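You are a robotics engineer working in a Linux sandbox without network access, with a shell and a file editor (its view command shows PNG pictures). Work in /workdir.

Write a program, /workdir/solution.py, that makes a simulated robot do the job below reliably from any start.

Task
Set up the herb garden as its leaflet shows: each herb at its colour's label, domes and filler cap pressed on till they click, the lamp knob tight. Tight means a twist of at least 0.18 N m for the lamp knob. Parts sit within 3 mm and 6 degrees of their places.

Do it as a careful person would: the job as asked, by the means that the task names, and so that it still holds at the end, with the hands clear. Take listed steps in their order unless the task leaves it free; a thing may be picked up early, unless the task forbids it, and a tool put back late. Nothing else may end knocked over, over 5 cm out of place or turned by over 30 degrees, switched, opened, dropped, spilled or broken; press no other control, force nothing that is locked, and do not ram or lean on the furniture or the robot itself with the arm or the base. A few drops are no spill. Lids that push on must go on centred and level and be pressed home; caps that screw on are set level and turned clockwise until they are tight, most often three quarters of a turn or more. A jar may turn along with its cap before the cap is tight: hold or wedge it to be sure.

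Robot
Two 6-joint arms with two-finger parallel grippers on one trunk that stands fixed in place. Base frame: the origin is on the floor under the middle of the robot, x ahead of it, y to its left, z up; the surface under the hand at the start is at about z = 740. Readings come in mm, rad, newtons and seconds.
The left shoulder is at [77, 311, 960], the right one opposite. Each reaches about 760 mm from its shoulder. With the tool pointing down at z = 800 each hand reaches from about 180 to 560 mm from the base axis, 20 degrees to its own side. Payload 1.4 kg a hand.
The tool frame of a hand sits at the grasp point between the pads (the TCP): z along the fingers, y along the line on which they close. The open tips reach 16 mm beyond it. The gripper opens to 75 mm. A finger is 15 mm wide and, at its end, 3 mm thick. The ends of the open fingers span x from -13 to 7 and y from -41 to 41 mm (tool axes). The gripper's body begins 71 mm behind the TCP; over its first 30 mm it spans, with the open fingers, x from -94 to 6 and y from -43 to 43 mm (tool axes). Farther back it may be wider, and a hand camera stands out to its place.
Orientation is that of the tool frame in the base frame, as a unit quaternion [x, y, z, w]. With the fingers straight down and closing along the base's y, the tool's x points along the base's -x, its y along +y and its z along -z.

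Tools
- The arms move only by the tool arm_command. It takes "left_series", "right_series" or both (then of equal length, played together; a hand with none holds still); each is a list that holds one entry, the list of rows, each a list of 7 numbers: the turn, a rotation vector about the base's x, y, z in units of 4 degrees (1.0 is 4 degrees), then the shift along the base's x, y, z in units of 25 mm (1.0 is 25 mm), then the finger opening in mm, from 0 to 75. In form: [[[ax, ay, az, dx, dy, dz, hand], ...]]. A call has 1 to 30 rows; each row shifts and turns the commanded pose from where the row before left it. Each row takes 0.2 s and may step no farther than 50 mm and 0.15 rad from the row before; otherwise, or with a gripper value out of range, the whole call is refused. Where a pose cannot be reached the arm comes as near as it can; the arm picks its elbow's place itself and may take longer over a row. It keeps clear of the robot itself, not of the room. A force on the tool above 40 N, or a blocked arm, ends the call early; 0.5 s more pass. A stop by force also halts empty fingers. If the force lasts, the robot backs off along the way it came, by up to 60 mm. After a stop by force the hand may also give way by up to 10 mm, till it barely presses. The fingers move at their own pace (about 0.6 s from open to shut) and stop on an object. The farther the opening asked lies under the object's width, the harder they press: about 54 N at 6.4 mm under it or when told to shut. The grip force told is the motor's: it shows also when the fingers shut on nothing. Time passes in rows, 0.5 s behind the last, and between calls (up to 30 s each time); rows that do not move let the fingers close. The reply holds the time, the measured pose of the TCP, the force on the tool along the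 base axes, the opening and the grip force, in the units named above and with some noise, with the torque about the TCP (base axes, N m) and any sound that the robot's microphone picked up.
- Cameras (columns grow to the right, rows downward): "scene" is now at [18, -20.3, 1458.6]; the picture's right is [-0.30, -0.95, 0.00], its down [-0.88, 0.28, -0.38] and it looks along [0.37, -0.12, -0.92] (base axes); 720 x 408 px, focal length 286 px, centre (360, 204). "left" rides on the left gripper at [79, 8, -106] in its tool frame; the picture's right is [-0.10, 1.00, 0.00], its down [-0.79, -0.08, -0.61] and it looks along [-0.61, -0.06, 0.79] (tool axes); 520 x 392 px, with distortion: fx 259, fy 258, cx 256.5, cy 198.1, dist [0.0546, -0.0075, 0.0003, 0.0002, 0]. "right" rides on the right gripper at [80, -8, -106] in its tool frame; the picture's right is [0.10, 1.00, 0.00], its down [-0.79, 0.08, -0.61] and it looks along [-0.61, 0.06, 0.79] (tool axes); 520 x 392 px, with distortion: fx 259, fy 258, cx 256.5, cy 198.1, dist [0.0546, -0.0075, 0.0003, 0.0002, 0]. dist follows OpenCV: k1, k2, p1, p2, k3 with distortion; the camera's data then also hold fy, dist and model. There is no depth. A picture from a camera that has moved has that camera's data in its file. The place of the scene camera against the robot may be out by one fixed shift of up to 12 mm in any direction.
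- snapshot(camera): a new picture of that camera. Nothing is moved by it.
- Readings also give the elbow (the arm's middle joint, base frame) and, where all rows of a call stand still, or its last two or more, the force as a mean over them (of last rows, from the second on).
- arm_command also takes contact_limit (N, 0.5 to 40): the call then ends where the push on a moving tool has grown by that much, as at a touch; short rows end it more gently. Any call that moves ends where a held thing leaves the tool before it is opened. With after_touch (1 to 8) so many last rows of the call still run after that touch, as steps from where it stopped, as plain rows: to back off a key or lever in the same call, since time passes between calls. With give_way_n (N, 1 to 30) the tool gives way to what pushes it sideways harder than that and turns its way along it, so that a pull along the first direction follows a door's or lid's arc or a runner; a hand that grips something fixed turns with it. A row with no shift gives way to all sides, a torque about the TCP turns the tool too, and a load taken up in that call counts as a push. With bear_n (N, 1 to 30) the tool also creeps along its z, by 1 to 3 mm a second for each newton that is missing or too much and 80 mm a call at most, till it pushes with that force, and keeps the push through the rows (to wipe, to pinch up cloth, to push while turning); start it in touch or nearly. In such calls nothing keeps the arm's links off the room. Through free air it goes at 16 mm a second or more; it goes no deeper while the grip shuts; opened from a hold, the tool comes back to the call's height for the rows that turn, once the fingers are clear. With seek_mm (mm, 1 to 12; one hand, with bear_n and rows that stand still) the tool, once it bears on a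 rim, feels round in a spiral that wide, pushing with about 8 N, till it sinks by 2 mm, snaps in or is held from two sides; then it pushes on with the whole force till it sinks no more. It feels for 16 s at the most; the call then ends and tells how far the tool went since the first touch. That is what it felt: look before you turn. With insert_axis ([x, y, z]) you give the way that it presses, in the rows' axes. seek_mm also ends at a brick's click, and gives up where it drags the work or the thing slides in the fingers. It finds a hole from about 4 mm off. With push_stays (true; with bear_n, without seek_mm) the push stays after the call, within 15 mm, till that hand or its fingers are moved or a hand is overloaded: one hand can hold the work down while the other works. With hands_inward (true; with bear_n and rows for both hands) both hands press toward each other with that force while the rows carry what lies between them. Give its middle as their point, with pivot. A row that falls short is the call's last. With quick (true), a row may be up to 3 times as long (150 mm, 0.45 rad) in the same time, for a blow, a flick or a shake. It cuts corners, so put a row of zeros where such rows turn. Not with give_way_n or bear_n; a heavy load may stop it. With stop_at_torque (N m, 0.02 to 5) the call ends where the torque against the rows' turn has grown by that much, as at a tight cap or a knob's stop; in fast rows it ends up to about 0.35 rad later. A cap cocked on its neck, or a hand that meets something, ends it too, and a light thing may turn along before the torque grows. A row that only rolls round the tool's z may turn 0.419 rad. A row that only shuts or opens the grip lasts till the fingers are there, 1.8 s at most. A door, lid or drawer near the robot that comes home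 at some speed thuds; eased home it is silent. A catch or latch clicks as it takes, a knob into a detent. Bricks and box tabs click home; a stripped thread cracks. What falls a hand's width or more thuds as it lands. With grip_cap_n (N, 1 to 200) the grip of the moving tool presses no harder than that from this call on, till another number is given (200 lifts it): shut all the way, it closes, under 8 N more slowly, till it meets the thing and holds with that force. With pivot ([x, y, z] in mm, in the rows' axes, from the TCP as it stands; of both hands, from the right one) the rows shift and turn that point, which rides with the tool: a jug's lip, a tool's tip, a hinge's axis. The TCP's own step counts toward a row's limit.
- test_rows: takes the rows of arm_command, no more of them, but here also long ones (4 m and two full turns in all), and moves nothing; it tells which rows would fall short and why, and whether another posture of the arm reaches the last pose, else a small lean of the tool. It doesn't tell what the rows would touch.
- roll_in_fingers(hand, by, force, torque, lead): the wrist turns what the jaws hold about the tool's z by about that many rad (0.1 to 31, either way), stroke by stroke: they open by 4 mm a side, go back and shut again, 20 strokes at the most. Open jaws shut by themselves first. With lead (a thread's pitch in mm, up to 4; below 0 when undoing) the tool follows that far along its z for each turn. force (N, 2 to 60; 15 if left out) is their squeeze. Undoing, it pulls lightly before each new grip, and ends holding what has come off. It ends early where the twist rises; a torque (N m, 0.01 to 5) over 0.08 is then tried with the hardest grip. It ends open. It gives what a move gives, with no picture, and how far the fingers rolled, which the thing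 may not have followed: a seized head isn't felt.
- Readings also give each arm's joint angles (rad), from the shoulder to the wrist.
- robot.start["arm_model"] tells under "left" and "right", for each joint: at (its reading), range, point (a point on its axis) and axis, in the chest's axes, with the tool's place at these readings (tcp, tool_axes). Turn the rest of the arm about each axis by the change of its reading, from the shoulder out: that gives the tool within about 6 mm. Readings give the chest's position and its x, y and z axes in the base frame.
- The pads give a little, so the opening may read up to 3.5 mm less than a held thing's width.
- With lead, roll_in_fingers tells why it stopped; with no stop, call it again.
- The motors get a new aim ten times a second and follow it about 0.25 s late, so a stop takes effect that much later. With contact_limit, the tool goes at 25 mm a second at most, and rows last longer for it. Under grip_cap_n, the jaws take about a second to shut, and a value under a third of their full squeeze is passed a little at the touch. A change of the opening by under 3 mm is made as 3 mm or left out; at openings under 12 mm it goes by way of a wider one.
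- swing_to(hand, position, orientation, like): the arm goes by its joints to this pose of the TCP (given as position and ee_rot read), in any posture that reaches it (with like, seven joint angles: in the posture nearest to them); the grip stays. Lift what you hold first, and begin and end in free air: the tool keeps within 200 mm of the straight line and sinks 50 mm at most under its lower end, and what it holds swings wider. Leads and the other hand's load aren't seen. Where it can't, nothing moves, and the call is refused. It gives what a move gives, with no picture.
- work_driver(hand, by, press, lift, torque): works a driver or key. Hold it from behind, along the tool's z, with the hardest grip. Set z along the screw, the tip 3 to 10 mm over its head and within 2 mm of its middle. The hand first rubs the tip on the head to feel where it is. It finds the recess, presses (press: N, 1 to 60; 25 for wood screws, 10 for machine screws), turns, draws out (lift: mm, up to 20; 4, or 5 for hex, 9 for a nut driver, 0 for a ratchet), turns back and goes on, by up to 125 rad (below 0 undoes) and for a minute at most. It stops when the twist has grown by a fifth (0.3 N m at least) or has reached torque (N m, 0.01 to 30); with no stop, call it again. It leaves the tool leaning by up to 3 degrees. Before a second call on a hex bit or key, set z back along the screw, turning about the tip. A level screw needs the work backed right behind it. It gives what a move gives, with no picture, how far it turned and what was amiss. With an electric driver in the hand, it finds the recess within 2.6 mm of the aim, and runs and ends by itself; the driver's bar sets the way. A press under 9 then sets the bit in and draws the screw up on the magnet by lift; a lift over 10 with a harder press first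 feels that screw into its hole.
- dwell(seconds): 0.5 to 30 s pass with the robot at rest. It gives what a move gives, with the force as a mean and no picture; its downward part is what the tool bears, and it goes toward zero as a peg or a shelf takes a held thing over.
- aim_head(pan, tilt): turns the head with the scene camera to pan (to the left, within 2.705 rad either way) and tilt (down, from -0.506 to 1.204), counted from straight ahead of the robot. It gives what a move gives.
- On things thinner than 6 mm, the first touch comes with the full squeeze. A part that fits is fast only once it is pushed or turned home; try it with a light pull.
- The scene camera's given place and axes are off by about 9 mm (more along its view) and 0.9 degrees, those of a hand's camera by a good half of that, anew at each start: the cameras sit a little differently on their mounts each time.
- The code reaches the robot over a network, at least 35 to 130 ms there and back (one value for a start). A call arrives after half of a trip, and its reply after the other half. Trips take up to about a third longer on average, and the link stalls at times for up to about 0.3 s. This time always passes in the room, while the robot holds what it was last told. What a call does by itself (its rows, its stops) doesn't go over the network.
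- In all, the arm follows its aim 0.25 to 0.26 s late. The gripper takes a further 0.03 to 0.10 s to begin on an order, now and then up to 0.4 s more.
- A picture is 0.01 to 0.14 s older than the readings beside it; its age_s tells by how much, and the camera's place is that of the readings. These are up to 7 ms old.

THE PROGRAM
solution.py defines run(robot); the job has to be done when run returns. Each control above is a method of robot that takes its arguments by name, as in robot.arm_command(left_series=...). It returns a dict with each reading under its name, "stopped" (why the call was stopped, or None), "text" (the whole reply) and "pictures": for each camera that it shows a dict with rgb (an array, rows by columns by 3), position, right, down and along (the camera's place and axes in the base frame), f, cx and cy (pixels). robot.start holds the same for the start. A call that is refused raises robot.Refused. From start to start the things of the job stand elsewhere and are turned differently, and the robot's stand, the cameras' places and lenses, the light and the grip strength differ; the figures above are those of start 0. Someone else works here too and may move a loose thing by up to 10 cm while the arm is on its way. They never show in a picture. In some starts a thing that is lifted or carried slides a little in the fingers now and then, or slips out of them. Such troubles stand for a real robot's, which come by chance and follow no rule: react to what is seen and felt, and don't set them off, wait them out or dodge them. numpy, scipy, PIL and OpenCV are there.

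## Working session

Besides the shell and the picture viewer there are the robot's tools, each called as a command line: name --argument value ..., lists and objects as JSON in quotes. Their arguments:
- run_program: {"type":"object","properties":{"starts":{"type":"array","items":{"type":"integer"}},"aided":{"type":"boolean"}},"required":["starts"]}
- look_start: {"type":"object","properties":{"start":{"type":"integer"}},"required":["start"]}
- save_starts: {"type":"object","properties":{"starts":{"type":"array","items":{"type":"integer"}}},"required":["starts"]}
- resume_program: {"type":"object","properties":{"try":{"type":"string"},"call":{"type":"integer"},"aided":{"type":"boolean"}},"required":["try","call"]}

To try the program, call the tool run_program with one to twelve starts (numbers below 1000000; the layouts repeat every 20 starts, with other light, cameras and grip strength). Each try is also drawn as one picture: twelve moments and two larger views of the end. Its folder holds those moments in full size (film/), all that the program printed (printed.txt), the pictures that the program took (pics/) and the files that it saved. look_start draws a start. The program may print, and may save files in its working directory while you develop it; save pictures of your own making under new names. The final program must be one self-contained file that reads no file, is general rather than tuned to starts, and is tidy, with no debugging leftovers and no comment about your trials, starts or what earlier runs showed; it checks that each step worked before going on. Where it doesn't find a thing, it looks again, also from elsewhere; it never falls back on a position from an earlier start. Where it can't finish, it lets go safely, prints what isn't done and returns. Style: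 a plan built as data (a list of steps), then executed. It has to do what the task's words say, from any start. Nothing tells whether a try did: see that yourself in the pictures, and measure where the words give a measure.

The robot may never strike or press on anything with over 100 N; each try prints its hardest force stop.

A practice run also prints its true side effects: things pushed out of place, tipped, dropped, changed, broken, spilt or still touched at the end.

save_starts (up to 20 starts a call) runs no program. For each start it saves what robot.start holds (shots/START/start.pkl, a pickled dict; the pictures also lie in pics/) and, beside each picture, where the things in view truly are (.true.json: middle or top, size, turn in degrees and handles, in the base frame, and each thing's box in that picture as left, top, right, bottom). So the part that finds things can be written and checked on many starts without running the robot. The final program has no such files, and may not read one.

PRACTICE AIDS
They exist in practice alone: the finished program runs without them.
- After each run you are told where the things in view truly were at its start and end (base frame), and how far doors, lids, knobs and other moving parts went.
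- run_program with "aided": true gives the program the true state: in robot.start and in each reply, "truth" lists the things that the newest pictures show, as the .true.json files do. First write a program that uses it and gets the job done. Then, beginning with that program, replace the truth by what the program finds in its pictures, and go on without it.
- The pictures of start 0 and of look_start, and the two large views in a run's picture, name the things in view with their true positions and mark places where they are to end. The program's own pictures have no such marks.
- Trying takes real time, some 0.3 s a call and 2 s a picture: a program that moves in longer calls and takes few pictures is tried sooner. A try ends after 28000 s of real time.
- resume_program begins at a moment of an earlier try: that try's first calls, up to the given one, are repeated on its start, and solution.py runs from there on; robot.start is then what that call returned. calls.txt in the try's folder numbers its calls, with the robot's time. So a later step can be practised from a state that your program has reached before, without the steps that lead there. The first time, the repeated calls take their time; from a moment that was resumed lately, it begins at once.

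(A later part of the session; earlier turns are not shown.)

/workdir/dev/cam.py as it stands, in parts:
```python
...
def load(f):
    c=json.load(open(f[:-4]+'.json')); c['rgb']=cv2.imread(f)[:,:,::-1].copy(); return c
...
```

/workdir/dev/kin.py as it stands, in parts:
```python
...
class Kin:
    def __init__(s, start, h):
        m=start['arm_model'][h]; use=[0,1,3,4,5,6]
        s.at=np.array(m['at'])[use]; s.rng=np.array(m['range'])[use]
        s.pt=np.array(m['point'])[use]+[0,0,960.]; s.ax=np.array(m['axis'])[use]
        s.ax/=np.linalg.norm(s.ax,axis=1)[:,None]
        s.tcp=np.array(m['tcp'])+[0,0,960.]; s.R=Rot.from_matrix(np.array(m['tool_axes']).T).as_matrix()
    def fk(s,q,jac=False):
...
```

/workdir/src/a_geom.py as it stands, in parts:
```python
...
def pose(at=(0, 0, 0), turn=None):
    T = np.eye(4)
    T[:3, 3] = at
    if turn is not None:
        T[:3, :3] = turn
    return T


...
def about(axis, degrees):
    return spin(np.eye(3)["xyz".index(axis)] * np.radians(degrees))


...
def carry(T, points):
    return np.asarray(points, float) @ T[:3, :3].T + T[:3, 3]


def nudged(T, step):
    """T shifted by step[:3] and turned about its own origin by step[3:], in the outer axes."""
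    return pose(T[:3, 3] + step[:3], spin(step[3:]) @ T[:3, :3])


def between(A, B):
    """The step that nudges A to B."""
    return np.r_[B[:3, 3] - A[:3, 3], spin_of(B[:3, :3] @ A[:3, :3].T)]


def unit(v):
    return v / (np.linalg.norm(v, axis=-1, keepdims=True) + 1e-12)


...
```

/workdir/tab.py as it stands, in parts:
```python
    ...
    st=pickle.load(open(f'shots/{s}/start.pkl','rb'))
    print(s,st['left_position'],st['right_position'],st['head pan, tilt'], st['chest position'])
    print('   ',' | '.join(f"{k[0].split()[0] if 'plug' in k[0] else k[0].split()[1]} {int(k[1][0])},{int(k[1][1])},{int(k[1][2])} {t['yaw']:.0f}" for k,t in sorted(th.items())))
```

View /workdir/pics/m.png

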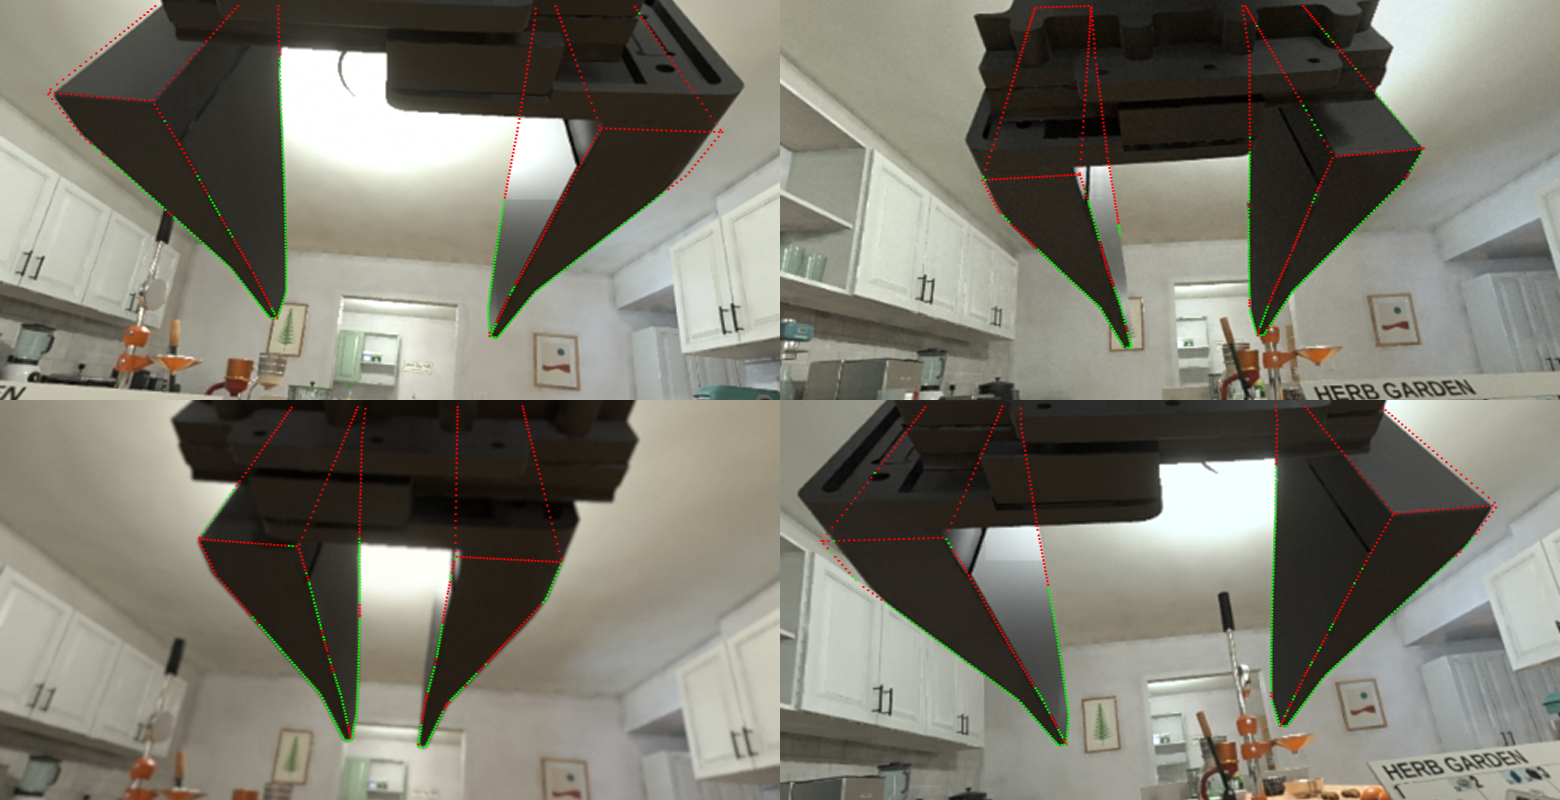

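```bash
cd /workdir; cat > src/c_chain.py <<'E'
from a_geom import *

# ---------------------------------------------------------------- kinematics

DOWN = np.diag([-1.0, 1.0, -1.0])


def pointing(yaw, tilt):
    """The tool turned by yaw about the vertical, its fingers leaning away from the camera by tilt."""
    return about("z", yaw) @ about("y", -tilt) @ DOWN


class Chain:
    """One arm's joints. Joint angles and poses may come in stacks."""

    def __init__(self, start, side):
        model = start["arm_model"][side]
        chest = pose(start["chest position"], Rotation.from_matrix(np.transpose(start["chest axes"])).as_matrix())
        real = np.linalg.norm(model["axis"], axis=1) > 0.5
        self.rest = np.array(model["at"])[real]
        self.low, self.high = np.array(model["range"])[real].T
        self.points = carry(chest, model["point"])[real]
        self.axes = unit(np.array(model["axis"])[real]) @ chest[:3, :3].T
        self.tool = chest @ pose(model["tcp"], Rotation.from_matrix(np.transpose(model["tool_axes"])).as_matrix())
        self.twists = np.zeros((6, 4, 4))
        self.twists[:, :3, :3] = np.cross(np.eye(3), self.axes[:, None])
        self.twists[:, :3, 3] = np.cross(self.points, self.axes)

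    def forward(self, q):
        """The tool's pose, and how it shifts and turns with each joint."""
        turn = (q - self.rest)[..., None, None]
        links = np.eye(4) + np.sin(turn) * self.twists + (1 - np.cos(turn)) * (self.twists @ self.twists)
        for k in range(1, 6):
            links[..., k, :, :] = links[..., k - 1, :, :] @ links[..., k, :, :]
        T = links[..., 5, :, :] @ self.tool
        axes = np.einsum("...kij,kj->...ki", links[..., :3, :3], self.axes)
        points = np.einsum("...kij,kj->...ki", links[..., :3, :3], self.points) + links[..., :3, 3]
        return T, np.concatenate([np.cross(axes, T[..., None, :3, 3] - points), axes], -1).swapaxes(-1, -2)

    def solve(self, T, q, rounds=30):
        """Joint angles near q for the pose T, and by how many mm they miss it."""
        q = np.broadcast_to(q, T.shape[:-2] + (6,)).copy()
        scale = np.array([1, 1, 1, 200, 200, 200])
        for _ in range(rounds):
            now, J = self.forward(q)
            turn = Rotation.from_matrix(T[..., :3, :3] @ now[..., :3, :3].swapaxes(-1, -2)).as_rotvec()
            miss = np.concatenate([T[..., :3, 3] - now[..., :3, 3], turn], -1) * scale
            if np.abs(miss).max() < 0.003:
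                break
            J = J * scale[:, None]
            step = np.linalg.solve(J.swapaxes(-1, -2) @ J + 60 * np.eye(6), J.swapaxes(-1, -2) @ miss[..., None])[..., 0]
            q = np.clip(q + step / np.maximum(1, np.abs(step).max(-1, keepdims=True) / 0.4), self.low, self.high)
        return q, np.linalg.norm(miss, axis=-1)
E
cat > solution.py <<'E'
import sys; sys.path[:0]=['/workdir/src','/workdir/dev']
from c_chain import *
import pickle
class A:
    def __init__(s,robot,h,log):
        s.r=robot;s.h=h;s.c=Chain(robot.start,h);s.log=log;s.q=s.c.rest;s.read(robot.start);s.aim=s.T;s.qa=s.q;s.g=75
    def read(s,r):
        s.T=pose(r[s.h+'_position'],Rotation.from_quat(r[s.h+'_ee_rot']).as_matrix()); s.q=s.c.solve(s.T,s.q)[0]
    def go(s,q,n,rest,tag,**kw):
        rows=[]
        for k in range(1,n+1):
            T=s.c.forward(s.qa+(q-s.qa)*k/n)[0]; d=between(s.aim,T); s.aim=T
            rows.append([*(np.degrees(d[3:])/4),*(d[:3]/25),s.g])
        rows+=[[0]*6+[s.g]]*rest; s.qa=q
        r=s.r.arm_command(**{s.h+'_series':[[[float(x) for x in w] for w in rows]]},**kw); s.read(r)
        s.log.append((tag,s.h,q,s.q,r[s.h+'_contact_force'],r[s.h+'_ft_torque'],r['stopped'],r['clock'],r[s.h+'_joint angles']))
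        return r
    def to(s,p,yaw,tilt):
        q,e=s.c.solve(pose(p,pointing(yaw,tilt)),s.qa); assert e<1,(p,e)
        s.go(q,int(np.abs(q-s.qa).max()/0.05)+3,1,'to')
def run(robot):
    log=[]
    for h,sg in (('right',-1),('left',1)):
        a=A(robot,h,log); a.g=0
        for p,yaw,tilt in (([360,sg*260,900],0,10),([560,sg*260,940],0,25),([420,sg*20,900],-sg*30,20)):
            a.to([p[0],p[1],990],yaw,tilt+10); a.to(p,yaw,tilt)
            u=np.array([1,-1,1,-1,1,1.])
            for d in (1,-1):
                a.go(a.qa+d*u*0.06,5,1,'big%d'%d)
                a.go(a.qa,0,2,'rest')
                for st in (0.01,0.003,0.003): a.go(a.qa+d*u*st,1,1,'step%g'%(d*st))
            for k in range(6): a.go(a.qa+u*0.01,1,1,'rev')
            a.to([p[0],p[1],990],yaw,tilt+10)
        if h=='right':
            a.to([480,-165,900],10,12); a.to([480,-165,800],10,12);a.to([480,-165,768],10,12)
            q0=a.qa; J=a.c.forward(q0)[1]
            for F in (3,6,10,14,18,22,26,18,10,0):
                r=a.go(q0-J[2]/1000*F/np.array([80,80,80,10,10,10]),3,2,'press%d'%F)
                if r['stopped']: break
            a.to([480,-165,900],10,12)
        a.to([330,sg*350,1000],0,0)
    pickle.dump(log,open('log.pkl','wb'))
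E
```

```text
(no output)
```

run_program --starts '[2,4]'

```text
start 2: the program ran to its end; ended at 183 s after 130 calls; force stops 0; side effects: none; picture: runs/008_start2/film.png
truly, at the start (base frame, mm): water pump middle [510.0, 265.0, 771.0], turned -90.0 degrees; pump filter middle [510.0, 191.0, 766.0], turned -90.0 degrees; grow deck middle [393.0, -40.0, 763.0], turned -90.0 degrees; grow basket middle [434.0, 265.0, 773.0], turned -90.0 degrees; basil plug middle [357.0, 118.0, 777.0], turned -90.0 degrees; grow basket middle [434.0, 191.0, 773.0], turned -90.0 degrees; dill plug middle [417.0, 118.0, 777.0], turned -90.0 degrees; grow basket middle [362.0, 265.0, 773.0], turned -90.0 degrees; thyme plug middle [477.0, 118.0, 777.0], turned -90.0 degrees; grow basket middle [362.0, 191.0, 773.0], turned -90.0 degrees; chive plug middle [537.0, 118.0, 777.0], turned -90.0 degrees; lamp mast middle [617.0, 125.0, 833.0], turned -90.0 degrees; grow lamp middle [570.0, -280.0, 762.0], turned -90.0 degrees; filler cap middle [582.0, 265.0, 759.0], turned -90.0 degrees; grow dome middle [360.0, -215.0, 767.0], turned -90.0 degrees; grow dome middle [360.0, -297.0, 767.0], turned -90.0 degrees
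truly, at the end (base frame, mm): water pump middle [510.0, 265.0, 771.0], turned -90.0 degrees; pump filter middle [510.0, 191.0, 766.0], turned -90.0 degrees; grow deck middle [393.0, -40.0, 763.0], turned -90.0 degrees; grow basket middle [434.0, 265.0, 773.0], turned -90.0 degrees; basil plug middle [357.0, 118.0, 777.0], turned -90.0 degrees; grow basket middle [434.0, 191.0, 773.0], turned -90.0 degrees; dill plug middle [417.0, 118.0, 777.0], turned -90.0 degrees; grow basket middle [362.0, 265.0, 773.0], turned -90.0 degrees; thyme plug middle [477.0, 118.0, 777.0], turned -90.0 degrees; grow basket middle [362.0, 191.0, 773.0], turned -90.0 degrees; chive plug middle [537.0, 118.0, 777.0], turned -90.0 degrees; lamp mast middle [617.0, 125.0, 833.0], turned -90.0 degrees; grow lamp middle [570.0, -280.0, 762.0], turned -90.0 degrees; filler cap middle [582.0, 265.0, 759.0], turned -90.0 degrees; grow dome middle [360.0, -215.0, 767.0], turned -90.0 degrees; grow dome middle [360.0, -297.0, 767.0], turned -90.0 degrees

start 4: the program ran to its end; ended at 184 s after 130 calls; force stops 0; side effects: none; picture: runs/008_start4/film.png
truly, at the start (base frame, mm): water pump middle [510.0, 265.0, 771.0], turned -90.0 degrees; pump filter middle [510.0, 191.0, 766.0], turned -90.0 degrees; grow deck middle [393.0, -40.0, 763.0], turned -90.0 degrees; grow basket middle [434.0, 265.0, 773.0], turned -90.0 degrees; basil plug middle [357.0, 118.0, 777.0], turned -90.0 degrees; grow basket middle [434.0, 191.0, 773.0], turned -90.0 degrees; dill plug middle [417.0, 118.0, 777.0], turned -90.0 degrees; grow basket middle [362.0, 265.0, 773.0], turned -90.0 degrees; thyme plug middle [477.0, 118.0, 777.0], turned -90.0 degrees; grow basket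 middle [362.0, 191.0, 773.0], turned -90.0 degrees; chive plug middle [537.0, 118.0, 777.0], turned -90.0 degrees; lamp mast middle [617.0, 125.0, 833.0], turned -90.0 degrees; grow lamp middle [570.0, -280.0, 762.0], turned -90.0 degrees; filler cap middle [582.0, 265.0, 759.0], turned -90.0 degrees; grow dome middle [360.0, -215.0, 767.0], turned -90.0 degrees; grow dome middle [360.0, -297.0, 767.0], turned -90.0 degrees
truly, at the end (base frame, mm): water pump middle [510.0, 265.0, 771.0], turned -90.0 degrees; pump filter middle [510.0, 191.0, 766.0], turned -90.0 degrees; grow deck middle [393.0, -40.0, 763.0], turned -90.0 degrees; grow basket middle [434.0, 265.0, 773.0], turned -90.0 degrees; basil plug middle [357.0, 118.0, 777.0], turned -90.0 degrees; grow basket middle [434.0, 191.0, 773.0], turned -90.0 degrees; dill plug middle [417.0, 118.0, 777.0], turned -90.0 degrees; grow basket middle [362.0, 265.0, 773.0], turned -90.0 degrees; thyme plug middle [477.0, 118.0, 777.0], turned -90.0 degrees; grow basket middle [362.0, 191.0, 773.0], turned -90.0 degrees; chive plug middle [537.0, 118.0, 777.0], turned -90.0 degrees; lamp mast middle [617.0, 125.0, 833.0], turned -90.0 degrees; grow lamp middle [570.0, -280.0, 762.0], turned -90.0 degrees; filler cap middle [582.0, 265.0, 759.0], turned -90.0 degrees; grow dome middle [360.0, -215.0, 767.0], turned -90.0 degrees; grow dome middle [360.0, -297.0, 767.0], turned -90.0 degrees
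```

```bash
cd /workdir; cat > dev/t11.py <<'E'
import pickle,numpy as np,sys
np.set_printoptions(precision=1, suppress=True, linewidth=200, formatter={'float':lambda x:'%6.1f'%x})
u=np.array([1,-1,1,-1,1,1.])
L=pickle.load(open('/workdir/runs/008_start2/log.pkl','rb')); p=None;n=0
for tag,h,qa,q,F,M,st,t,ja in L:
    if tag!='to' and (n<16 or tag.startswith('press')): print('%-10s'%tag,'e',(qa-q)*1000*u,' dq',(q-p)*1000*u,np.array(F),M if tag.startswith('press') else ''); n+=1
    p=q
for s in (2,4):
    L=pickle.load(open(f'/workdir/runs/008_start{s}/log.pkl','rb'))
    for i,l in enumerate(L):
        if l[0]=='big1':
            e=[(m[2]-m[3])*1000*u for m in L[i:i+16]]; print(s,l[1],'d',(e[4]-e[9])/2,'b',(e[4]+e[9])/2*u,'again',e[15]-e[4])
E
python dev/t11.py
```

```text
big1       e [   3.1   13.3   10.8   10.1    6.1    1.6]  dq [  52.2   35.4   51.3   54.1   50.1   56.2] [   1.9    0.2   -0.3] 
rest       e [   3.1   13.4   10.5    9.7    6.1    1.6]  dq [   0.0   -0.1    0.3    0.4    0.0    0.0] [   1.7   -0.1   -0.1] 
step0.01   e [   3.9    8.0    6.1    5.9    7.8    9.9]  dq [   9.2   15.4   14.5   13.8    8.3    1.7] [   2.2   -0.2    0.4] 
step0.003  e [   6.9   11.0    9.1    8.9   10.8   12.9]  dq [   0.0   -0.0    0.0   -0.0    0.0    0.0] [   1.5    0.6    0.3] 
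step0.003  e [   3.3   11.9    6.9    7.3    3.0    4.7]  dq [   6.5    2.1    5.2    4.6   10.8   11.2] [   0.3    0.1    0.0] 
big-1      e [  -4.5   -2.8   -4.4   -4.0   -9.0   -7.9]  dq [ -52.2  -45.3  -48.7  -48.7  -48.0  -47.4] [  -2.0   -0.1   -1.3] 
rest       e [  -4.4   -2.4   -4.0   -3.9   -9.0   -7.8]  dq [  -0.0   -0.4   -0.4   -0.1   -0.0   -0.0] [  -2.3    0.0    0.1] 
step-0.01  e [  -0.2   -4.1   -2.9   -1.4   -2.6   -3.4]  dq [ -14.2   -8.3  -11.0  -12.5  -16.3  -14.5] [  -0.6    0.4   -0.4] 
step-0.003 e [  -5.0   -5.3   -4.1   -2.3   -7.5   -6.0]  dq [   1.8   -1.9   -1.8   -2.2    1.8   -0.4] [  -1.9   -0.6    0.5] 
step-0.003 e [  -4.3   -9.4   -8.5   -6.3   -4.1   -7.9]  dq [  -3.6    1.1    1.4    1.1   -6.4   -1.1] [  -1.4    0.4    0.4] 
rev        e [   0.0    1.6    2.6    4.2    3.1   -1.3]  dq [   5.6   -1.0   -1.2   -0.6    2.8    3.4] [  -0.1   -0.3   -0.1] 
rev        e [   3.4    9.9   11.1   11.1    7.6    4.7]  dq [   6.6    1.7    1.5    3.1    5.5    4.0] [   0.9   -0.2    0.8] 
rev        e [   5.2    9.7    2.1    1.2   10.0    3.4]  dq [   8.2   10.2   19.0   19.9    7.6   11.3] [   2.1   -0.3    0.4] 
rev        e [   5.8    9.2    4.7    4.0    8.6    7.4]  dq [   9.4   10.5    7.4    7.3   11.4    6.0] [   2.8    0.3    0.2] 
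rev        e [   3.4    8.7    1.5    1.3    7.8    2.4]  dq [  12.4   10.5   13.2   12.7   10.8   15.0] [   3.3    0.1    0.3] 
rev        e [   3.8    7.2    4.6    5.2    9.6    4.0]  dq [   9.7   11.5    6.9    6.0    8.1    8.4] [   2.1   -0.3    1.1] 
press3     e [  -1.5  -11.9    4.2   -1.2   -2.2   -0.8]  dq [  -1.3  -17.3   10.9    8.2   -2.9   -2.5] [  -0.6    0.6    0.8] [0.0, -0.02, -0.02]
press6     e [  -0.9  -26.9   11.4   -3.3   -1.4   -0.2]  dq [  -0.7   -0.8    1.3    0.1   -0.6   -0.6] [   0.8    1.5    6.1] [-0.07, 0.02, -0.03]
press10    e [  -2.0  -46.1   24.0   -4.2   -2.9   -3.2]  dq [   1.1   -1.8   -1.3   -1.8    1.9    3.0] [  -1.1    0.2    8.2] [0.0, 0.01, -0.02]
press14    e [  -1.5  -66.0   35.7   -5.8   -1.7   -0.8]  dq [  -0.5   -1.2   -0.4   -1.2   -0.7   -2.4] [  -0.2   -1.3   11.2] [0.0, 0.0, -0.02]
press18    e [  -0.7  -87.0   43.1  -12.3   -1.1   -0.2]  dq [  -0.8   -0.2    3.9    3.8   -0.2   -0.6] [   2.4    1.6   16.1] [-0.07, 0.05, -0.02]
press22    e [  -1.8 -102.3   62.7   -6.2   -1.6   -1.3]  dq [   1.1   -5.8   -8.3   -8.8    0.8    1.1] [  -0.7    0.1   18.8] [-0.01, -0.01, 0.01]
press26    e [  -0.8 -122.8   71.4   -8.2    0.1    1.5]  dq [  -0.9   -0.6    2.6   -0.7   -1.2   -2.8] [   0.0    0.2   23.8] [-0.05, 0.04, 0.01]
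press18    e [  -0.6  -83.6   50.4   -4.4   -0.4   -2.2]  dq [  -0.2    3.0   -1.6    1.7   -0.3    3.7] [  -0.3    0.0   16.0] [-0.04, -0.04, 0.0]
press10    e [  -1.1  -43.2   29.2    1.7    0.3   -0.8]  dq [   0.5    1.7   -1.3   -0.6   -1.6   -1.4] [  -1.7   -1.1    9.1] [0.02, -0.02, -0.01]
press0     e [  -1.0    7.8    4.6   10.8    2.9    1.1]  dq [  -0.1    1.7   -3.6   -2.3   -3.7   -1.9] [   0.4   -0.9    0.2] [-0.06, 0.01, 0.01]
2 right d [   3.8   10.6    7.7    6.8    3.6    6.3] b [  -0.5   -1.2   -0.8   -0.5   -0.5   -1.6] again [   0.4   -4.6   -2.3   -2.1    6.6   -0.7]
2 right d [   5.0   16.3   10.0    6.7    6.9    7.2] b [   0.1   -3.9   -0.7   -1.7    1.0   -2.4] again [  -2.2   -2.4   -7.4   -4.4   -3.3    2.0]
2 right d [   3.4   14.4   10.0    9.7    7.0    5.5] b [   3.1   -4.7    2.7   -3.3    4.6    0.4] again [  -4.1   -9.6  -15.8  -10.6   -5.0   -5.5]
2 left d [   4.0    9.8    6.3    5.6    7.4    6.1] b [  -0.4    3.5   -6.4    2.5   -0.8   -1.4] again [   0.3    1.7    4.5    3.4    1.4   -0.4]
2 left d [   4.3   15.2    2.0    2.7    8.1    3.0] b [   0.4   -3.9    0.9   -0.1    1.5    0.9] again [  -0.5   -1.4    4.8    4.4   -0.8    3.3]
2 left d [   3.3   10.4    0.5    1.4    7.7    4.7] b [  -0.5   -2.4    1.0   -3.0    1.1    0.7] again [   0.8    5.6    9.0    6.9   -1.8   -4.2]
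4 right d [   3.8   11.6    8.6    5.4    4.6    7.1] b [   1.5   -2.8    1.1   -1.2    3.1    1.0] again [  -3.0   -3.3   -3.8   -3.2   -1.8   -1.1]
4 right d [   4.5   18.3   10.1   10.8    8.5    7.1] b [  -0.1   -3.0   -2.6    3.7    0.3    0.6] again [  -1.6   -3.7    2.7    5.0   -2.7   -3.5]
4 right d [   2.2   14.1    6.7    5.0    6.0    5.9] b [   1.0   -6.7    7.3   -7.9   -0.0   -2.2] again [   2.8   -3.1   -1.3    1.1   -2.4    0.7]
4 left d [   3.5    7.5    4.8    6.7    6.4    5.7] b [  -1.9    0.0   -3.2    0.4   -1.8   -3.0] again [   2.9    2.2    2.9   -0.6   -0.3    2.4]
4 left d [   4.7   15.5    4.8    2.4    5.2    5.3] b [  -1.7    1.2   -5.1    1.9    1.1   -2.1] again [  -0.3    8.2   14.0   10.2    1.2   -1.4]
4 left d [   5.8   15.0    9.2   10.2    8.6    7.5] b [  -1.2   -7.5    9.6   -8.3   -3.5   -4.5] again [  -2.4   -2.7   -4.6   -4.8   -2.3    1.5]
```

```bash
cd /workdir; cat > dev/t11.py <<'E'
import pickle,sys; sys.path[:0]=['/workdir/src']
from c_chain import *
np.set_printoptions(precision=1, suppress=True, linewidth=200, formatter={'float':lambda x:'%5.1f'%x})
u=np.array([1,-1,1,-1,1,1.]); k=np.array([1,1,1,1e3,1e3,1e3])
st=pickle.load(open('/workdir/shots/2/start.pkl','rb')); C={h:Chain(st,h) for h in('left','right')}
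L=pickle.load(open('/workdir/runs/008_start2/log.pkl','rb')); p=None;n=0
for tag,h,qa,q,F,M,st,t,ja in L[:60]:
    f=lambda q:C[h].forward(q)[0]
    if tag!='to' and not tag.startswith('big') and tag!='rest': print('%-10s'%tag,'cmd',between(f(pa),f(qa))*k,' got',between(f(p),f(q))*k,'dq',(q-p)*1000*u,'raw',(np.array(ja)-pj)[[0,1,3,4,5,6]]*1000*u); n+=1
    p=q;pa=qa;pj=np.array(ja)
E
python dev/t11.py
```

```text
step0.01   cmd [ -0.4   1.7   0.5  -5.2 -12.1  -2.0]  got [ -0.6   1.4   0.9  -4.8 -16.0   5.8] dq [  9.2  15.4  14.5  13.8   8.3   1.7] raw [ 11.0  14.0  12.0  12.0  10.0   4.0]
step0.003  cmd [ -0.1   0.5   0.1  -1.5  -3.6  -0.6]  got [  0.0   0.0   0.0   0.0   0.0   0.0] dq [  0.0  -0.0   0.0  -0.0   0.0   0.0] raw [  0.0  -0.0   0.0  -0.0   0.0   0.0]
step0.003  cmd [ -0.1   0.5   0.1  -1.5  -3.7  -0.6]  got [ -0.4   0.6  -0.6  -7.2  -4.1  -6.9] dq [  6.5   2.1   5.2   4.6  10.8  11.2] raw [  5.0   2.0   5.0   5.0  11.0  10.0]
step-0.01  cmd [  0.4  -1.8  -0.4   6.5  11.3   1.7]  got [  0.2  -2.2   0.3  11.8  12.1   3.1] dq [-14.2  -8.3 -11.0 -12.5 -16.3 -14.5] raw [-14.0 -10.0 -12.0 -12.0 -16.0 -14.0]
step-0.003 cmd [  0.1  -0.5  -0.1   2.0   3.4   0.5]  got [ -0.1   0.2  -0.1  -2.2   2.0   1.8] dq [  1.8  -1.9  -1.8  -2.2   1.8  -0.4] raw [  1.0  -0.0  -2.0  -0.0   0.0   0.0]
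step-0.003 cmd [  0.1  -0.5  -0.1   2.0   3.4   0.5]  got [ -0.1  -0.1   0.0   6.2  -0.0  -1.4] dq [ -3.6   1.1   1.4   1.1  -6.4  -1.1] raw [ -3.0  -0.0   0.0  -2.0  -5.0  -1.0]
rev        cmd [ -0.3   1.8   0.4  -6.7 -11.2  -1.6]  got [ -0.0   1.4  -0.0  -2.2   0.0   1.8] dq [  5.6  -1.0  -1.2  -0.6   2.8   3.4] raw [  5.0  -0.0   2.0   2.0   2.0   1.0]
rev        cmd [ -0.4   1.8   0.4  -6.4 -11.4  -1.7]  got [  0.2   1.3   0.1  -4.2  -4.0   1.6] dq [  6.6   1.7   1.5   3.1   5.5   4.0] raw [  7.0  -0.0   0.0   2.0   7.0   6.0]
rev        cmd [ -0.4   1.8   0.4  -6.2 -11.5  -1.8]  got [ -0.8   1.6  -1.7  -3.6 -12.2  -4.3] dq [  8.2  10.2  19.0  19.9   7.6  11.3] raw [  9.0  10.0  19.0  19.0   7.0  12.0]
rev        cmd [ -0.4   1.8   0.4  -5.9 -11.7  -1.8]  got [ -0.1   1.2   1.2  -8.2 -12.1   1.3] dq [  9.4  10.5   7.4   7.3  11.4   6.0] raw [  9.0  11.0   7.0   7.0  12.0   5.0]
rev        cmd [ -0.4   1.8   0.4  -5.7 -11.8  -1.9]  got [ -0.8   2.5  -0.2  -5.6 -12.0  -4.5] dq [ 12.4  10.5  13.2  12.7  10.8  15.0] raw [ 12.0  10.0  12.0  10.0  10.0  16.0]
rev        cmd [ -0.4   1.7   0.4  -5.4 -11.9  -2.0]  got [ -0.3   1.9   1.6  -4.0 -12.1  -0.3] dq [  9.7  11.5   6.9   6.0   8.1   8.4] raw [ 10.0  13.0   9.0   9.0   7.0   7.0]
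step0.01   cmd [ -0.3   3.8   2.4  -2.3 -11.5  -3.5]  got [  0.7   3.6   4.4  -7.5 -20.3  -3.7] dq [ 11.5  14.6  12.1  15.7  16.2   8.7] raw [ 13.0  14.0  10.0  14.0  18.0   9.0]
step0.003  cmd [ -0.1   1.1   0.7  -0.6  -3.5  -1.1]  got [ -0.0   0.1  -0.0  -0.0  -0.0   0.0] dq [  0.2  -0.1  -0.1  -0.1   0.1   0.2] raw [  0.0  -0.0   0.0  -1.0   0.0   0.0]
step0.003  cmd [ -0.1   1.1   0.7  -0.6  -3.5  -1.1]  got [ -0.1   1.1  -0.0   0.5  -0.0  -1.9] dq [  2.4  -0.4  -0.8  -0.6   1.6   4.0] raw [  3.0  -0.0   0.0  -0.0   2.0   3.0]
step-0.01  cmd [ -0.0  -3.8  -2.3   3.7  10.9   3.3]  got [ -0.1  -3.8  -1.8   5.4  10.6   3.3] dq [-10.6  -8.9 -10.2 -10.9 -11.9  -9.7] raw [-10.0  -9.0  -8.0  -9.0 -14.0 -10.0]
step-0.003 cmd [ -0.0  -1.1  -0.7   1.2   3.2   1.0]  got [ -1.0  -0.5  -1.5   0.0   5.9  -0.0] dq [ -1.1  -1.4   2.2  -2.2  -1.0  -0.7] raw [ -2.0  -5.0  -6.0  -8.0   0.0   0.0]
step-0.003 cmd [ -0.0  -1.1  -0.7   1.2   3.2   1.0]  got [  0.5  -2.1  -0.3   0.4   2.4  -1.9] dq [ -4.7  -4.3  -6.5  -4.5  -1.8  -2.2] raw [ -3.0  -2.0  -1.0  -0.0  -1.0  -2.0]
rev        cmd [  0.0   3.8   2.3  -3.8 -10.8  -3.3]  got [  0.2   2.0   0.8  -0.4  -2.4   1.9] dq [  4.3   0.7  -1.5   0.1   1.6   1.9] raw [  3.0  -0.0  -4.0  -2.0   1.0   2.0]
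rev        cmd [ -0.0   3.8   2.3  -3.6 -10.9  -3.3]  got [  0.3   1.8  -2.3   1.9  -2.0   0.4] dq [  3.1   0.7  10.9  12.1  -0.4   3.1] raw [  4.0   2.0  12.0  12.0   0.0   2.0]
rev        cmd [ -0.1   3.8   2.4  -3.3 -11.0  -3.4]  got [  0.3   5.0  -0.0  -9.3 -10.2  -4.2] dq [ 14.5   6.5  13.2  15.2  17.5  12.4] raw [ 14.0   5.0  13.0  16.0  16.0  12.0]
rev        cmd [ -0.1   3.8   2.4  -3.1 -11.2  -3.4]  got [ -0.5   2.9   1.3   1.3  -8.3  -5.8] dq [  6.6  10.0  13.5  11.1   5.1  11.3] raw [  7.0  12.0  15.0  12.0   7.0  12.0]
rev        cmd [ -0.2   3.8   2.4  -2.8 -11.3  -3.5]  got [ -0.2   4.7   1.8  -3.4 -10.1   5.4] dq [ 11.3   9.1  10.6  10.9   6.8   3.2] raw [ 12.0  11.0  12.0  12.0   9.0   5.0]
rev        cmd [ -0.2   3.8   2.4  -2.6 -11.4  -3.5]  got [ -0.1   3.6   1.4 -10.7  -6.3  -6.7] dq [ 12.4   2.8   0.6   1.6  18.9  11.7] raw [ 12.0   1.0   0.0   2.0  16.0  11.0]
step0.01   cmd [ -2.0   2.7   2.0   3.6 -11.8  -3.1]  got [ -2.6   2.9   2.8   5.2 -15.3  -5.9] dq [ 11.8  15.1  15.3  13.7  12.6  13.9] raw [ 12.0  14.0  14.0  14.0  13.0  12.0]
step0.003  cmd [ -0.6   0.8   0.6   1.1  -3.5  -0.9]  got [ -0.6   0.6   0.8   2.0  -1.5   2.2] dq [  1.6   3.0   1.9   1.4  -0.7  -0.3] raw [  2.0   3.0   1.0  -0.0   0.0   0.0]
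step0.003  cmd [ -0.6   0.8   0.6   1.1  -3.5  -0.9]  got [ -0.3   0.3   0.1  -1.9  -0.5  -0.4] dq [  1.7  -0.7  -1.6  -1.9   2.4   1.2] raw [  4.0  -0.0   0.0  -0.0   2.0   2.0]
step-0.01  cmd [  1.9  -2.8  -1.9  -2.0  11.9   2.8]  got [  2.1  -2.1  -2.1  -3.0  15.9   4.3] dq [ -9.9 -15.8 -19.1 -16.7 -12.3 -10.6] raw [-11.0 -14.0 -14.0 -12.0 -12.0 -11.0]
step-0.003 cmd [  0.6  -0.8  -0.6  -0.6   3.6   0.8]  got [  1.0  -1.1  -0.4   0.3   0.1  -1.9] dq [ -3.4  -0.5   0.8   1.6  -0.8  -1.3] raw [ -1.0  -0.0   0.0  -0.0   0.0  -2.0]
step-0.003 cmd [  0.6  -0.8  -0.6  -0.5   3.6   0.8]  got [  0.8  -1.4  -0.7   2.6   7.2  -1.4] dq [ -6.1  -3.3  -3.2  -3.8  -7.7  -2.1] raw [ -7.0  -5.0  -5.0  -6.0  -7.0  -1.0]
rev        cmd [ -1.8   2.8   1.9   1.9 -12.0  -2.8]  got [ -1.3   1.9   0.4   0.5  -1.9  -0.1] dq [  5.5   1.3   0.7   1.0   2.7   5.0] raw [  5.0   1.0   0.0   2.0   2.0   3.0]
rev        cmd [ -1.9   2.8   1.9   2.2 -11.9  -2.9]  got [ -0.9   3.2  -0.2  -0.6  -6.6   1.8] dq [  8.7  -0.9   0.2   5.6   6.8   4.9] raw [  9.0  -0.0   2.0   5.0   5.0   5.0]
rev        cmd [ -1.9   2.7   1.9   2.4 -11.9  -2.9]  got [ -3.7   2.3  -1.5  -4.8  -3.3  -3.0] dq [ 11.8   4.0  12.3   7.0  10.7  11.9] raw [ 12.0   4.0  10.0   7.0  14.0  14.0]
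rev        cmd [ -1.9   2.7   1.9   2.7 -11.9  -3.0]  got [ -2.9   2.6   1.9   0.5 -12.4   3.4] dq [ 11.6  12.8  14.3  11.0  10.0   5.0] raw [ 12.0  12.0  14.0  11.0   9.0   6.0]
rev        cmd [ -2.0   2.7   1.9   3.0 -11.8  -3.0]  got [ -1.9   2.8   1.9   1.6 -13.9 -10.8] dq [ 11.3   9.8   9.9  10.1  15.4  17.8] raw [ 11.0  10.0  11.0  10.0  14.0  15.0]
rev        cmd [ -2.0   2.7   2.0   3.3 -11.8  -3.1]  got [ -2.4   2.3   1.4   7.6 -10.6  -3.0] dq [  8.3  13.8  18.3  16.5   5.4  10.0] raw [  7.0  14.0  21.0  20.0   7.0  11.0]
```

```bash
cd /workdir; python - <<'E'
s=open('solution.py').read()
s=s[:s.index('def run')]+'''
def run(robot):
    log=[]
    a=A(robot,'right',log); a.g=0
    a.to([420,-160,990],10,20); a.to([420,-160,900],10,12)
    def sh(d,n,rest,tag): a.go(a.c.solve(nudged(a.aim,np.r_[d,0,0,0]),a.qa)[0],n,rest,tag)
    for rep in range(2):
        sh([0,0,30],3,1,'up'); sh([0,0,-24],4,1,'dn')
        for k in range(12): sh([0,0,-0.5],1,1,'z.5')
    sh([0,0,30],3,1,'up'); sh([0,0,-24],4,1,'dn')
    for k in range(8): sh([0,0,-2],1,1,'z2')
    for k in range(8): sh([0,0,-2],4,1,'z2slow')
    sh([0,0,30],3,1,'up'); sh([20,0,0],4,1,'x')
    for k in range(12): sh([0.5,0,0],1,1,'x.5')
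    sh([0,20,0],4,1,'y')
    for k in range(12): sh([0,0.5,0],1,1,'y.5')
    for k in range(4):
        sh([0,10,0],2,1,'y+'); sh([0,-10,0],2,1,'y-')
    pickle.dump(log,open('log.pkl','wb'))
'''
open('solution.py','w').write(s)
E
cat > dev/t11.py <<'E'
import pickle,sys,glob; sys.path[:0]=['/workdir/src']
from c_chain import *
np.set_printoptions(precision=1, suppress=True, linewidth=200, formatter={'float':lambda x:'%5.1f'%x})
k=np.array([1,1,1,1e3,1e3,1e3])
st=pickle.load(open('/workdir/shots/2/start.pkl','rb')); C={h:Chain(st,h) for h in('left','right')}
L=pickle.load(open('/workdir/runs/009_start2/log.pkl','rb')); p=None;n=0
for tag,h,qa,q,F,M,st,t,ja in L:
    f=lambda q:C[h].forward(q)[0]; ja=np.array(ja)[[0,1,3,4,5,6]]
    if tag!='to': print('%-6s'%tag,between(f(qa),f(q))[:3],between(f(qa),f(ja))[:3],'e',np.round((qa-ja)*1000).astype(int),'raw',np.round((ja-pj)*1000).astype(int)); n+=1
    p=q;pa=qa;pj=ja
E
```

```text
(no output)
```

run_program --starts '[2]'

```text
start 2: the program ran to its end; ended at 95 s after 83 calls; force stops 0; side effects: none; picture: runs/009_start2/film.png
truly, at the start (base frame, mm): water pump middle [510.0, 265.0, 771.0], turned -90.0 degrees; pump filter middle [510.0, 191.0, 766.0], turned -90.0 degrees; grow deck middle [393.0, -40.0, 763.0], turned -90.0 degrees; grow basket middle [434.0, 265.0, 773.0], turned -90.0 degrees; basil plug middle [357.0, 118.0, 777.0], turned -90.0 degrees; grow basket middle [434.0, 191.0, 773.0], turned -90.0 degrees; dill plug middle [417.0, 118.0, 777.0], turned -90.0 degrees; grow basket middle [362.0, 265.0, 773.0], turned -90.0 degrees; thyme plug middle [477.0, 118.0, 777.0], turned -90.0 degrees; grow basket middle [362.0, 191.0, 773.0], turned -90.0 degrees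; chive plug middle [537.0, 118.0, 777.0], turned -90.0 degrees; lamp mast middle [617.0, 125.0, 833.0], turned -90.0 degrees; grow lamp middle [570.0, -280.0, 762.0], turned -90.0 degrees; filler cap middle [582.0, 265.0, 759.0], turned -90.0 degrees; grow dome middle [360.0, -215.0, 767.0], turned -90.0 degrees; grow dome middle [360.0, -297.0, 767.0], turned -90.0 degrees
truly, at the end (base frame, mm): water pump middle [510.0, 265.0, 771.0], turned -90.0 degrees; pump filter middle [510.0, 191.0, 766.0], turned -90.0 degrees; grow deck middle [393.0, -40.0, 763.0], turned -90.0 degrees; grow basket middle [434.0, 265.0, 773.0], turned -90.0 degrees; basil plug middle [357.0, 118.0, 777.0], turned -90.0 degrees; grow basket middle [434.0, 191.0, 773.0], turned -90.0 degrees; dill plug middle [417.0, 118.0, 777.0], turned -90.0 degrees; grow basket middle [362.0, 265.0, 773.0], turned -90.0 degrees; thyme plug middle [477.0, 118.0, 777.0], turned -90.0 degrees; grow basket middle [362.0, 191.0, 773.0], turned -90.0 degrees; chive plug middle [537.0, 118.0, 777.0], turned -90.0 degrees; lamp mast middle [617.0, 125.0, 833.0], turned -90.0 degrees; grow lamp middle [570.0, -280.0, 762.0], turned -90.0 degrees; filler cap middle [582.0, 265.0, 759.0], turned -90.0 degrees; grow dome middle [360.0, -215.0, 767.0], turned -90.0 degrees; grow dome middle [360.0, -297.0, 767.0], turned -90.0 degrees
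```

```bash
cd /workdir; python dev/t11.py
```

```text
up     [ -1.3   0.4  -4.5] [ -1.8   0.7  -4.9] e [ -5  -5 -13   9  -3   0] raw [  0   0 -82 103   0  -2]
dn     [  0.5   1.0   5.9] [  0.5   0.8   5.7] e [ -3   9   9 -10  -3   0] raw [ -2   0  54 -71   0   0]
z.5    [  0.0   0.7   5.2] [  0.1   0.6   5.0] e [-3 10  6 -8 -3  0] raw [ 0  0  5 -4  0  0]
z.5    [  0.0   0.6   5.6] [  0.1   0.6   5.5] e [ -3  10   7 -10  -3   0] raw [0 0 0 0 0 0]
z.5    [  0.9   0.9   5.8] [  0.8   0.9   6.0] e [-3 11  9 -8 -3  0] raw [ 0  0  0 -3  0  0]
z.5    [  0.9   0.8   6.2] [  0.8   0.9   6.5] e [ -3  11  10 -10  -3   0] raw [0 0 0 0 0 0]
z.5    [  0.8   0.8   6.6] [  0.8   0.9   7.0] e [ -3  11  11 -12  -3   0] raw [0 0 0 0 0 0]
z.5    [  0.6   0.7   5.6] [ -0.0   0.6   5.7] e [-3 12  6 -9 -3  0] raw [ 0  0  7 -5  0  0]
z.5    [  0.5   1.3   5.6] [  0.1   1.5   5.5] e [-5 10  7 -9 -3 -2] raw [ 2  2  0 -2  0  2]
z.5    [  0.5   0.8   5.5] [  0.2   0.6   5.0] e [-3 11  5 -7 -3  0] raw [-2  0  4 -4  0 -2]
z.5    [  0.8   1.1   5.7] [  0.3   0.7   4.8] e [-3  9  6 -7 -3  0] raw [ 0  2  0 -1  0  0]
z.5    [  0.7   1.1   6.1] [  0.3   0.7   5.3] e [-3  9  8 -9 -3  0] raw [0 0 0 0 0 0]
z.5    [  0.8   1.0   5.1] [  0.3   0.7   4.6] e [-3 10  4 -5 -3  0] raw [ 0  0  5 -6  0  0]
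z.5    [  0.8   0.9   5.4] [  0.5   0.8   5.1] e [-3 10  5 -6 -3  0] raw [ 0  0  0 -1  0  0]
up     [ -1.3   0.9  -4.3] [ -1.2   0.9  -4.2] e [-5 -7 -7  5 -3  0] raw [  2  -2 -81 101   0   0]
dn     [ -0.4   0.2   3.1] [ -0.7   0.3   2.5] e [-3  5  2 -6 -3  0] raw [ -2   2  67 -79   0   0]
z.5    [ -0.5   0.2   3.6] [ -0.7   0.3   3.0] e [-3  6  4 -8 -3  0] raw [0 0 0 0 0 0]
z.5    [  0.1   0.6   4.0] [  0.0   0.6   3.5] e [-3  6  5 -6 -3  0] raw [ 0  0  0 -3  0  0]
z.5    [ -0.9   0.3   3.0] [ -1.0   0.2   2.2] e [-3  7 -1 -4 -3  0] raw [ 0  0  7 -4  0  0]
z.5    [ -0.4   0.5   3.4] [ -0.7   0.3   2.7] e [-3  7  1 -5 -3  0] raw [ 0  0  0 -1  0  0]
z.5    [ -0.5   0.4   3.8] [ -0.7   0.3   3.2] e [-3  7  2 -7 -3  0] raw [0 0 0 0 0 0]
z.5    [  0.2   0.3   3.9] [ -0.1  -0.3   3.3] e [-1  8  2 -5 -3  0] raw [-2  0  2 -4  0  0]
z.5    [  0.2   0.2   4.3] [ -0.1  -0.3   3.8] e [-1  8  3 -7 -3  0] raw [0 0 0 0 0 0]
z.5    [  0.2   0.2   4.8] [ -0.1  -0.3   4.3] e [-1  9  5 -8 -3  0] raw [0 0 0 0 0 0]
z.5    [ -0.0   0.2   4.5] [ -0.2  -0.3   4.0] e [-1  9  3 -7 -3  0] raw [ 0  0  3 -3  0  0]
z.5    [ -0.0   0.1   4.9] [ -0.2  -0.3   4.5] e [-1  9  4 -9 -3  0] raw [0 0 0 0 0 0]
z.5    [ -0.1   0.4   4.4] [  0.0  -0.2   4.0] e [-1 10  2 -5 -3  0] raw [ 0  0  4 -6  0  0]
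z.5    [ -0.3   0.7   4.4] [ -0.3   0.5   4.3] e [-3 10  2 -6 -3  0] raw [ 2  0  1 -1  0  0]
up     [ -2.0   0.2  -5.2] [ -2.5  -0.4  -5.9] e [ -3  -9 -11   3  -3   0] raw [  0   0 -80 103   0   0]
dn     [  0.6   0.7   3.5] [  0.4   0.7   3.5] e [-3  6  6 -6 -3  0] raw [  0   0  59 -81   0   0]
z2     [ -0.2   0.7   3.6] [ -0.2   0.5   3.3] e [-3  7  3 -5 -3  0] raw [ 0  0  9 -8  0  0]
z2     [  0.7   0.4   4.1] [  0.8   0.0   4.0] e [-1  9  4 -3 -3  0] raw [-2  0  5 -9  0  0]
z2     [  0.6   0.3   4.7] [  0.3  -0.2   4.6] e [-1 10  3 -6 -3  0] raw [ 0  0  6 -5  0  0]
z2     [  0.5   0.6   5.5] [  0.4   0.7   5.1] e [-3 10  6 -7 -3  0] raw [ 2  2  3 -6  0  0]
z2     [  0.4   0.6   5.1] [  0.2   0.7   5.0] e [-3 11  5 -6 -3  0] raw [ 0  1  7 -8  0  0]
z2     [  0.3   0.4   5.9] [  0.7   0.0   5.8] e [-1 13  5 -7 -3  0] raw [-2  0  5 -7  0  0]
z2     [  0.8   0.2   5.1] [  0.6  -0.0   4.4] e [-1  8  5 -7 -3  0] raw [ 0  6  5 -7  0  0]
z2     [  0.8   0.2   6.7] [  0.9   0.1   5.9] e [ -1  10   9 -10  -3   0] raw [ 0  0  2 -4  0  0]
z2slow [  1.0   0.1   5.9] [  0.9   0.1   5.9] e [-1 11  7 -8 -3  1] raw [ 0  1  7 -9  0 -1]
z2slow [  1.4   0.7   4.8] [  1.4   0.3   4.5] e [-1  7  7 -6 -3  0] raw [  0   6   5 -10   0   1]
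z2slow [  0.5   0.6   4.7] [  0.4  -0.1   4.3] e [-1  9  4 -6 -3  0] raw [ 0  0  9 -7  0  0]
z2slow [  0.7   0.1   5.7] [  0.4  -0.1   5.3] e [-1 11  5 -8 -3  0] raw [ 0  0  4 -5  0  0]
z2slow [  0.8   0.2   5.2] [  0.8   0.0   5.0] e [-1 11  5 -6 -3  0] raw [ 0  3  5 -9  0  0]
z2slow [ -0.0  -0.0   5.0] [  0.2  -0.2   4.6] e [-1 11  3 -7 -3  0] raw [ 0  2  7 -7  0  0]
z2slow [  0.7   0.7   5.7] [  1.2   0.2   5.2] e [-1 11  5 -5 -3  0] raw [ 0  2  3 -9  0  0]
z2slow [  0.4   0.4   5.2] [  0.1  -0.2   4.6] e [-1 12  0 -5 -3  0] raw [ 0  1  9 -7  0  0]
up     [ -1.9  -1.3  -7.7] [ -1.8  -1.4  -8.1] e [  0 -16  -9   6  -3   1] raw [ -1  -1 -70  98   0  -1]
x      [ -0.5   1.1   1.4] [ -0.4   0.6   1.5] e [-4  9 -7  6 -7 -4] raw [ -13   48 -110   35    0  -12]
x.5    [ -0.9   1.1   1.3] [ -0.9   0.6   1.5] e [ -5  11 -10   7  -7  -4] raw [0 0 0 0 0 0]
x.5    [ -1.0   1.2   1.0] [ -1.2   0.7   1.0] e [ -5  10 -12   8  -7  -5] raw [ 0  2 -1  0  0  0]
x.5    [ -1.1   1.1   1.7] [ -1.3   1.0   1.3] e [ -5  10 -11   7  -6  -5] raw [ 0  2 -4  2 -1  0]
x.5    [ -1.5   0.6   1.7] [ -1.6   0.6   1.3] e [ -5  12 -14   8  -6  -6] raw [-1  0  0  0  0  0]
x.5    [ -1.3   0.8   2.6] [ -1.5   0.9   2.2] e [-5 12 -9  4 -6 -6] raw [ 0  2 -7  5  0  0]
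x.5    [ -1.7   0.3   2.6] [ -2.0   0.8   2.2] e [ -6  14 -12   5  -7  -4] raw [ 0  0  0  0  0 -2]
x.5    [ -1.9   0.4   2.3] [ -1.7   0.2   2.4] e [ -4  15 -13   5  -7  -5] raw [-2  1 -2  0  0  0]
x.5    [ -2.2  -0.3   2.0] [ -2.0  -0.7   1.6] e [ -3  15 -16   6  -7  -3] raw [-2  2  0  0  0 -2]
x.5    [ -1.7  -0.2   1.4] [ -1.8  -0.5   1.3] e [ -3  12 -14   5  -7  -2] raw [ 0  4 -5  2  0 -2]
x.5    [ -1.3  -0.1   1.2] [ -1.7  -0.3   0.9] e [ -3  11 -14   6  -7  -2] raw [ 0  3 -3  0  0  0]
x.5    [ -0.2  -0.8   2.1] [ -0.1  -1.0   2.5] e [-1 11 -8  4 -7  1] raw [-3  2 -9  3  0 -3]
x.5    [  0.1  -1.3   2.3] [ -0.1  -1.4   1.8] e [ 1 10 -8  5 -5  2] raw [-2  3 -2  0 -2 -2]
y      [ -0.7  -1.4   2.9] [ -0.7  -1.6   2.1] e [  3  13 -12   6   2   6] raw [ 42  27 -43  18   2  40]
y.5    [ -0.5  -1.4   2.9] [ -0.6  -1.5   2.7] e [ 3 13 -9  3  2  7] raw [ 1  1 -4  3  0  0]
y.5    [ -0.6  -1.8   2.2] [ -0.7  -2.0   1.9] e [  4  11 -10   4   2   6] raw [0 2 0 0 0 2]
y.5    [ -0.5  -0.8   2.2] [ -0.6  -1.5   1.7] e [ 3 10 -9  4  3  5] raw [ 2  2 -2  0  0  2]
y.5    [ -0.5  -1.3   2.2] [ -0.9  -1.2   1.7] e [  2  11 -11   5   3   6] raw [2 0 0 0 0 0]
y.5    [  0.9  -1.3   2.3] [  0.4  -1.1   1.7] e [ 3  7 -4  3  3  7] raw [ 0  5 -8  2  0  0]
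y.5    [  0.4  -0.9   2.4] [  0.1  -0.7   1.7] e [ 3  8 -5  4  3  5] raw [2 0 0 0 0 3]
y.5    [  0.4  -1.3   2.4] [  0.1  -1.2   1.7] e [ 4  8 -6  4  4  6] raw [0 0 0 0 0 0]
y.5    [  0.7  -1.4   2.8] [  0.9  -1.4   2.4] e [ 5  7 -2  2  4  7] raw [ 0  2 -6  3  0  0]
y.5    [  0.4  -0.9   2.6] [ -0.2  -0.9   1.9] e [ 3  8 -5  2  4  6] raw [3 0 2 0 0 2]
y.5    [  0.4  -1.3   2.6] [  0.4  -1.2   2.4] e [ 4  9 -4  3  4  7] raw [ 0  0 -2  0  0  0]
y.5    [  0.0  -1.1   2.1] [  0.3  -1.6   2.0] e [ 5  9 -5  3  4  6] raw [0 1 0 0 0 2]
y.5    [ -0.2  -0.7   2.1] [ -0.4  -0.4   2.0] e [ 2  9 -7  4  5  4] raw [4 0 0 0 0 3]
y+     [ -0.6  -1.0   2.0] [ -0.6  -1.2   1.8] e [  4  12 -13   8   8   7] raw [ 19  14 -21   7   1  18]
y-     [ -1.6   1.3  -1.5] [ -2.2   1.1  -1.9] e [-3 -4 -2 -3  4 -1] raw [-14  -1  16   0   0 -13]
y+     [ -1.5  -2.0   1.0] [ -1.5  -1.9   0.8] e [  4  12 -17   8   6   7] raw [ 14   1 -12   0   2  13]
y-     [  0.8   2.6   1.3] [  0.4   2.2   0.7] e [-3 -4  8 -3  4 -1] raw [-14  -1   2   0  -2 -13]
y+     [ -0.7  -1.8   1.6] [ -0.9  -1.7   1.8] e [  4  12 -13   5   6   7] raw [14  1 -6  2  2 13]
y-     [ -1.8   2.6  -1.4] [ -2.1   2.3  -1.8] e [-6 -5  0 -4  2 -3] raw [-11   0  14  -2   0 -11]
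y+     [  0.1  -1.8   3.2] [  0.2  -2.1   2.8] e [ 6 10 -6  1  6  7] raw [  9   2 -21   6   0  11]
y-     [ -1.3   2.7  -0.4] [ -1.0   2.3  -0.0] e [-5 -5  7 -8  2 -3] raw [-10  -2  14  -2   0 -11]
```

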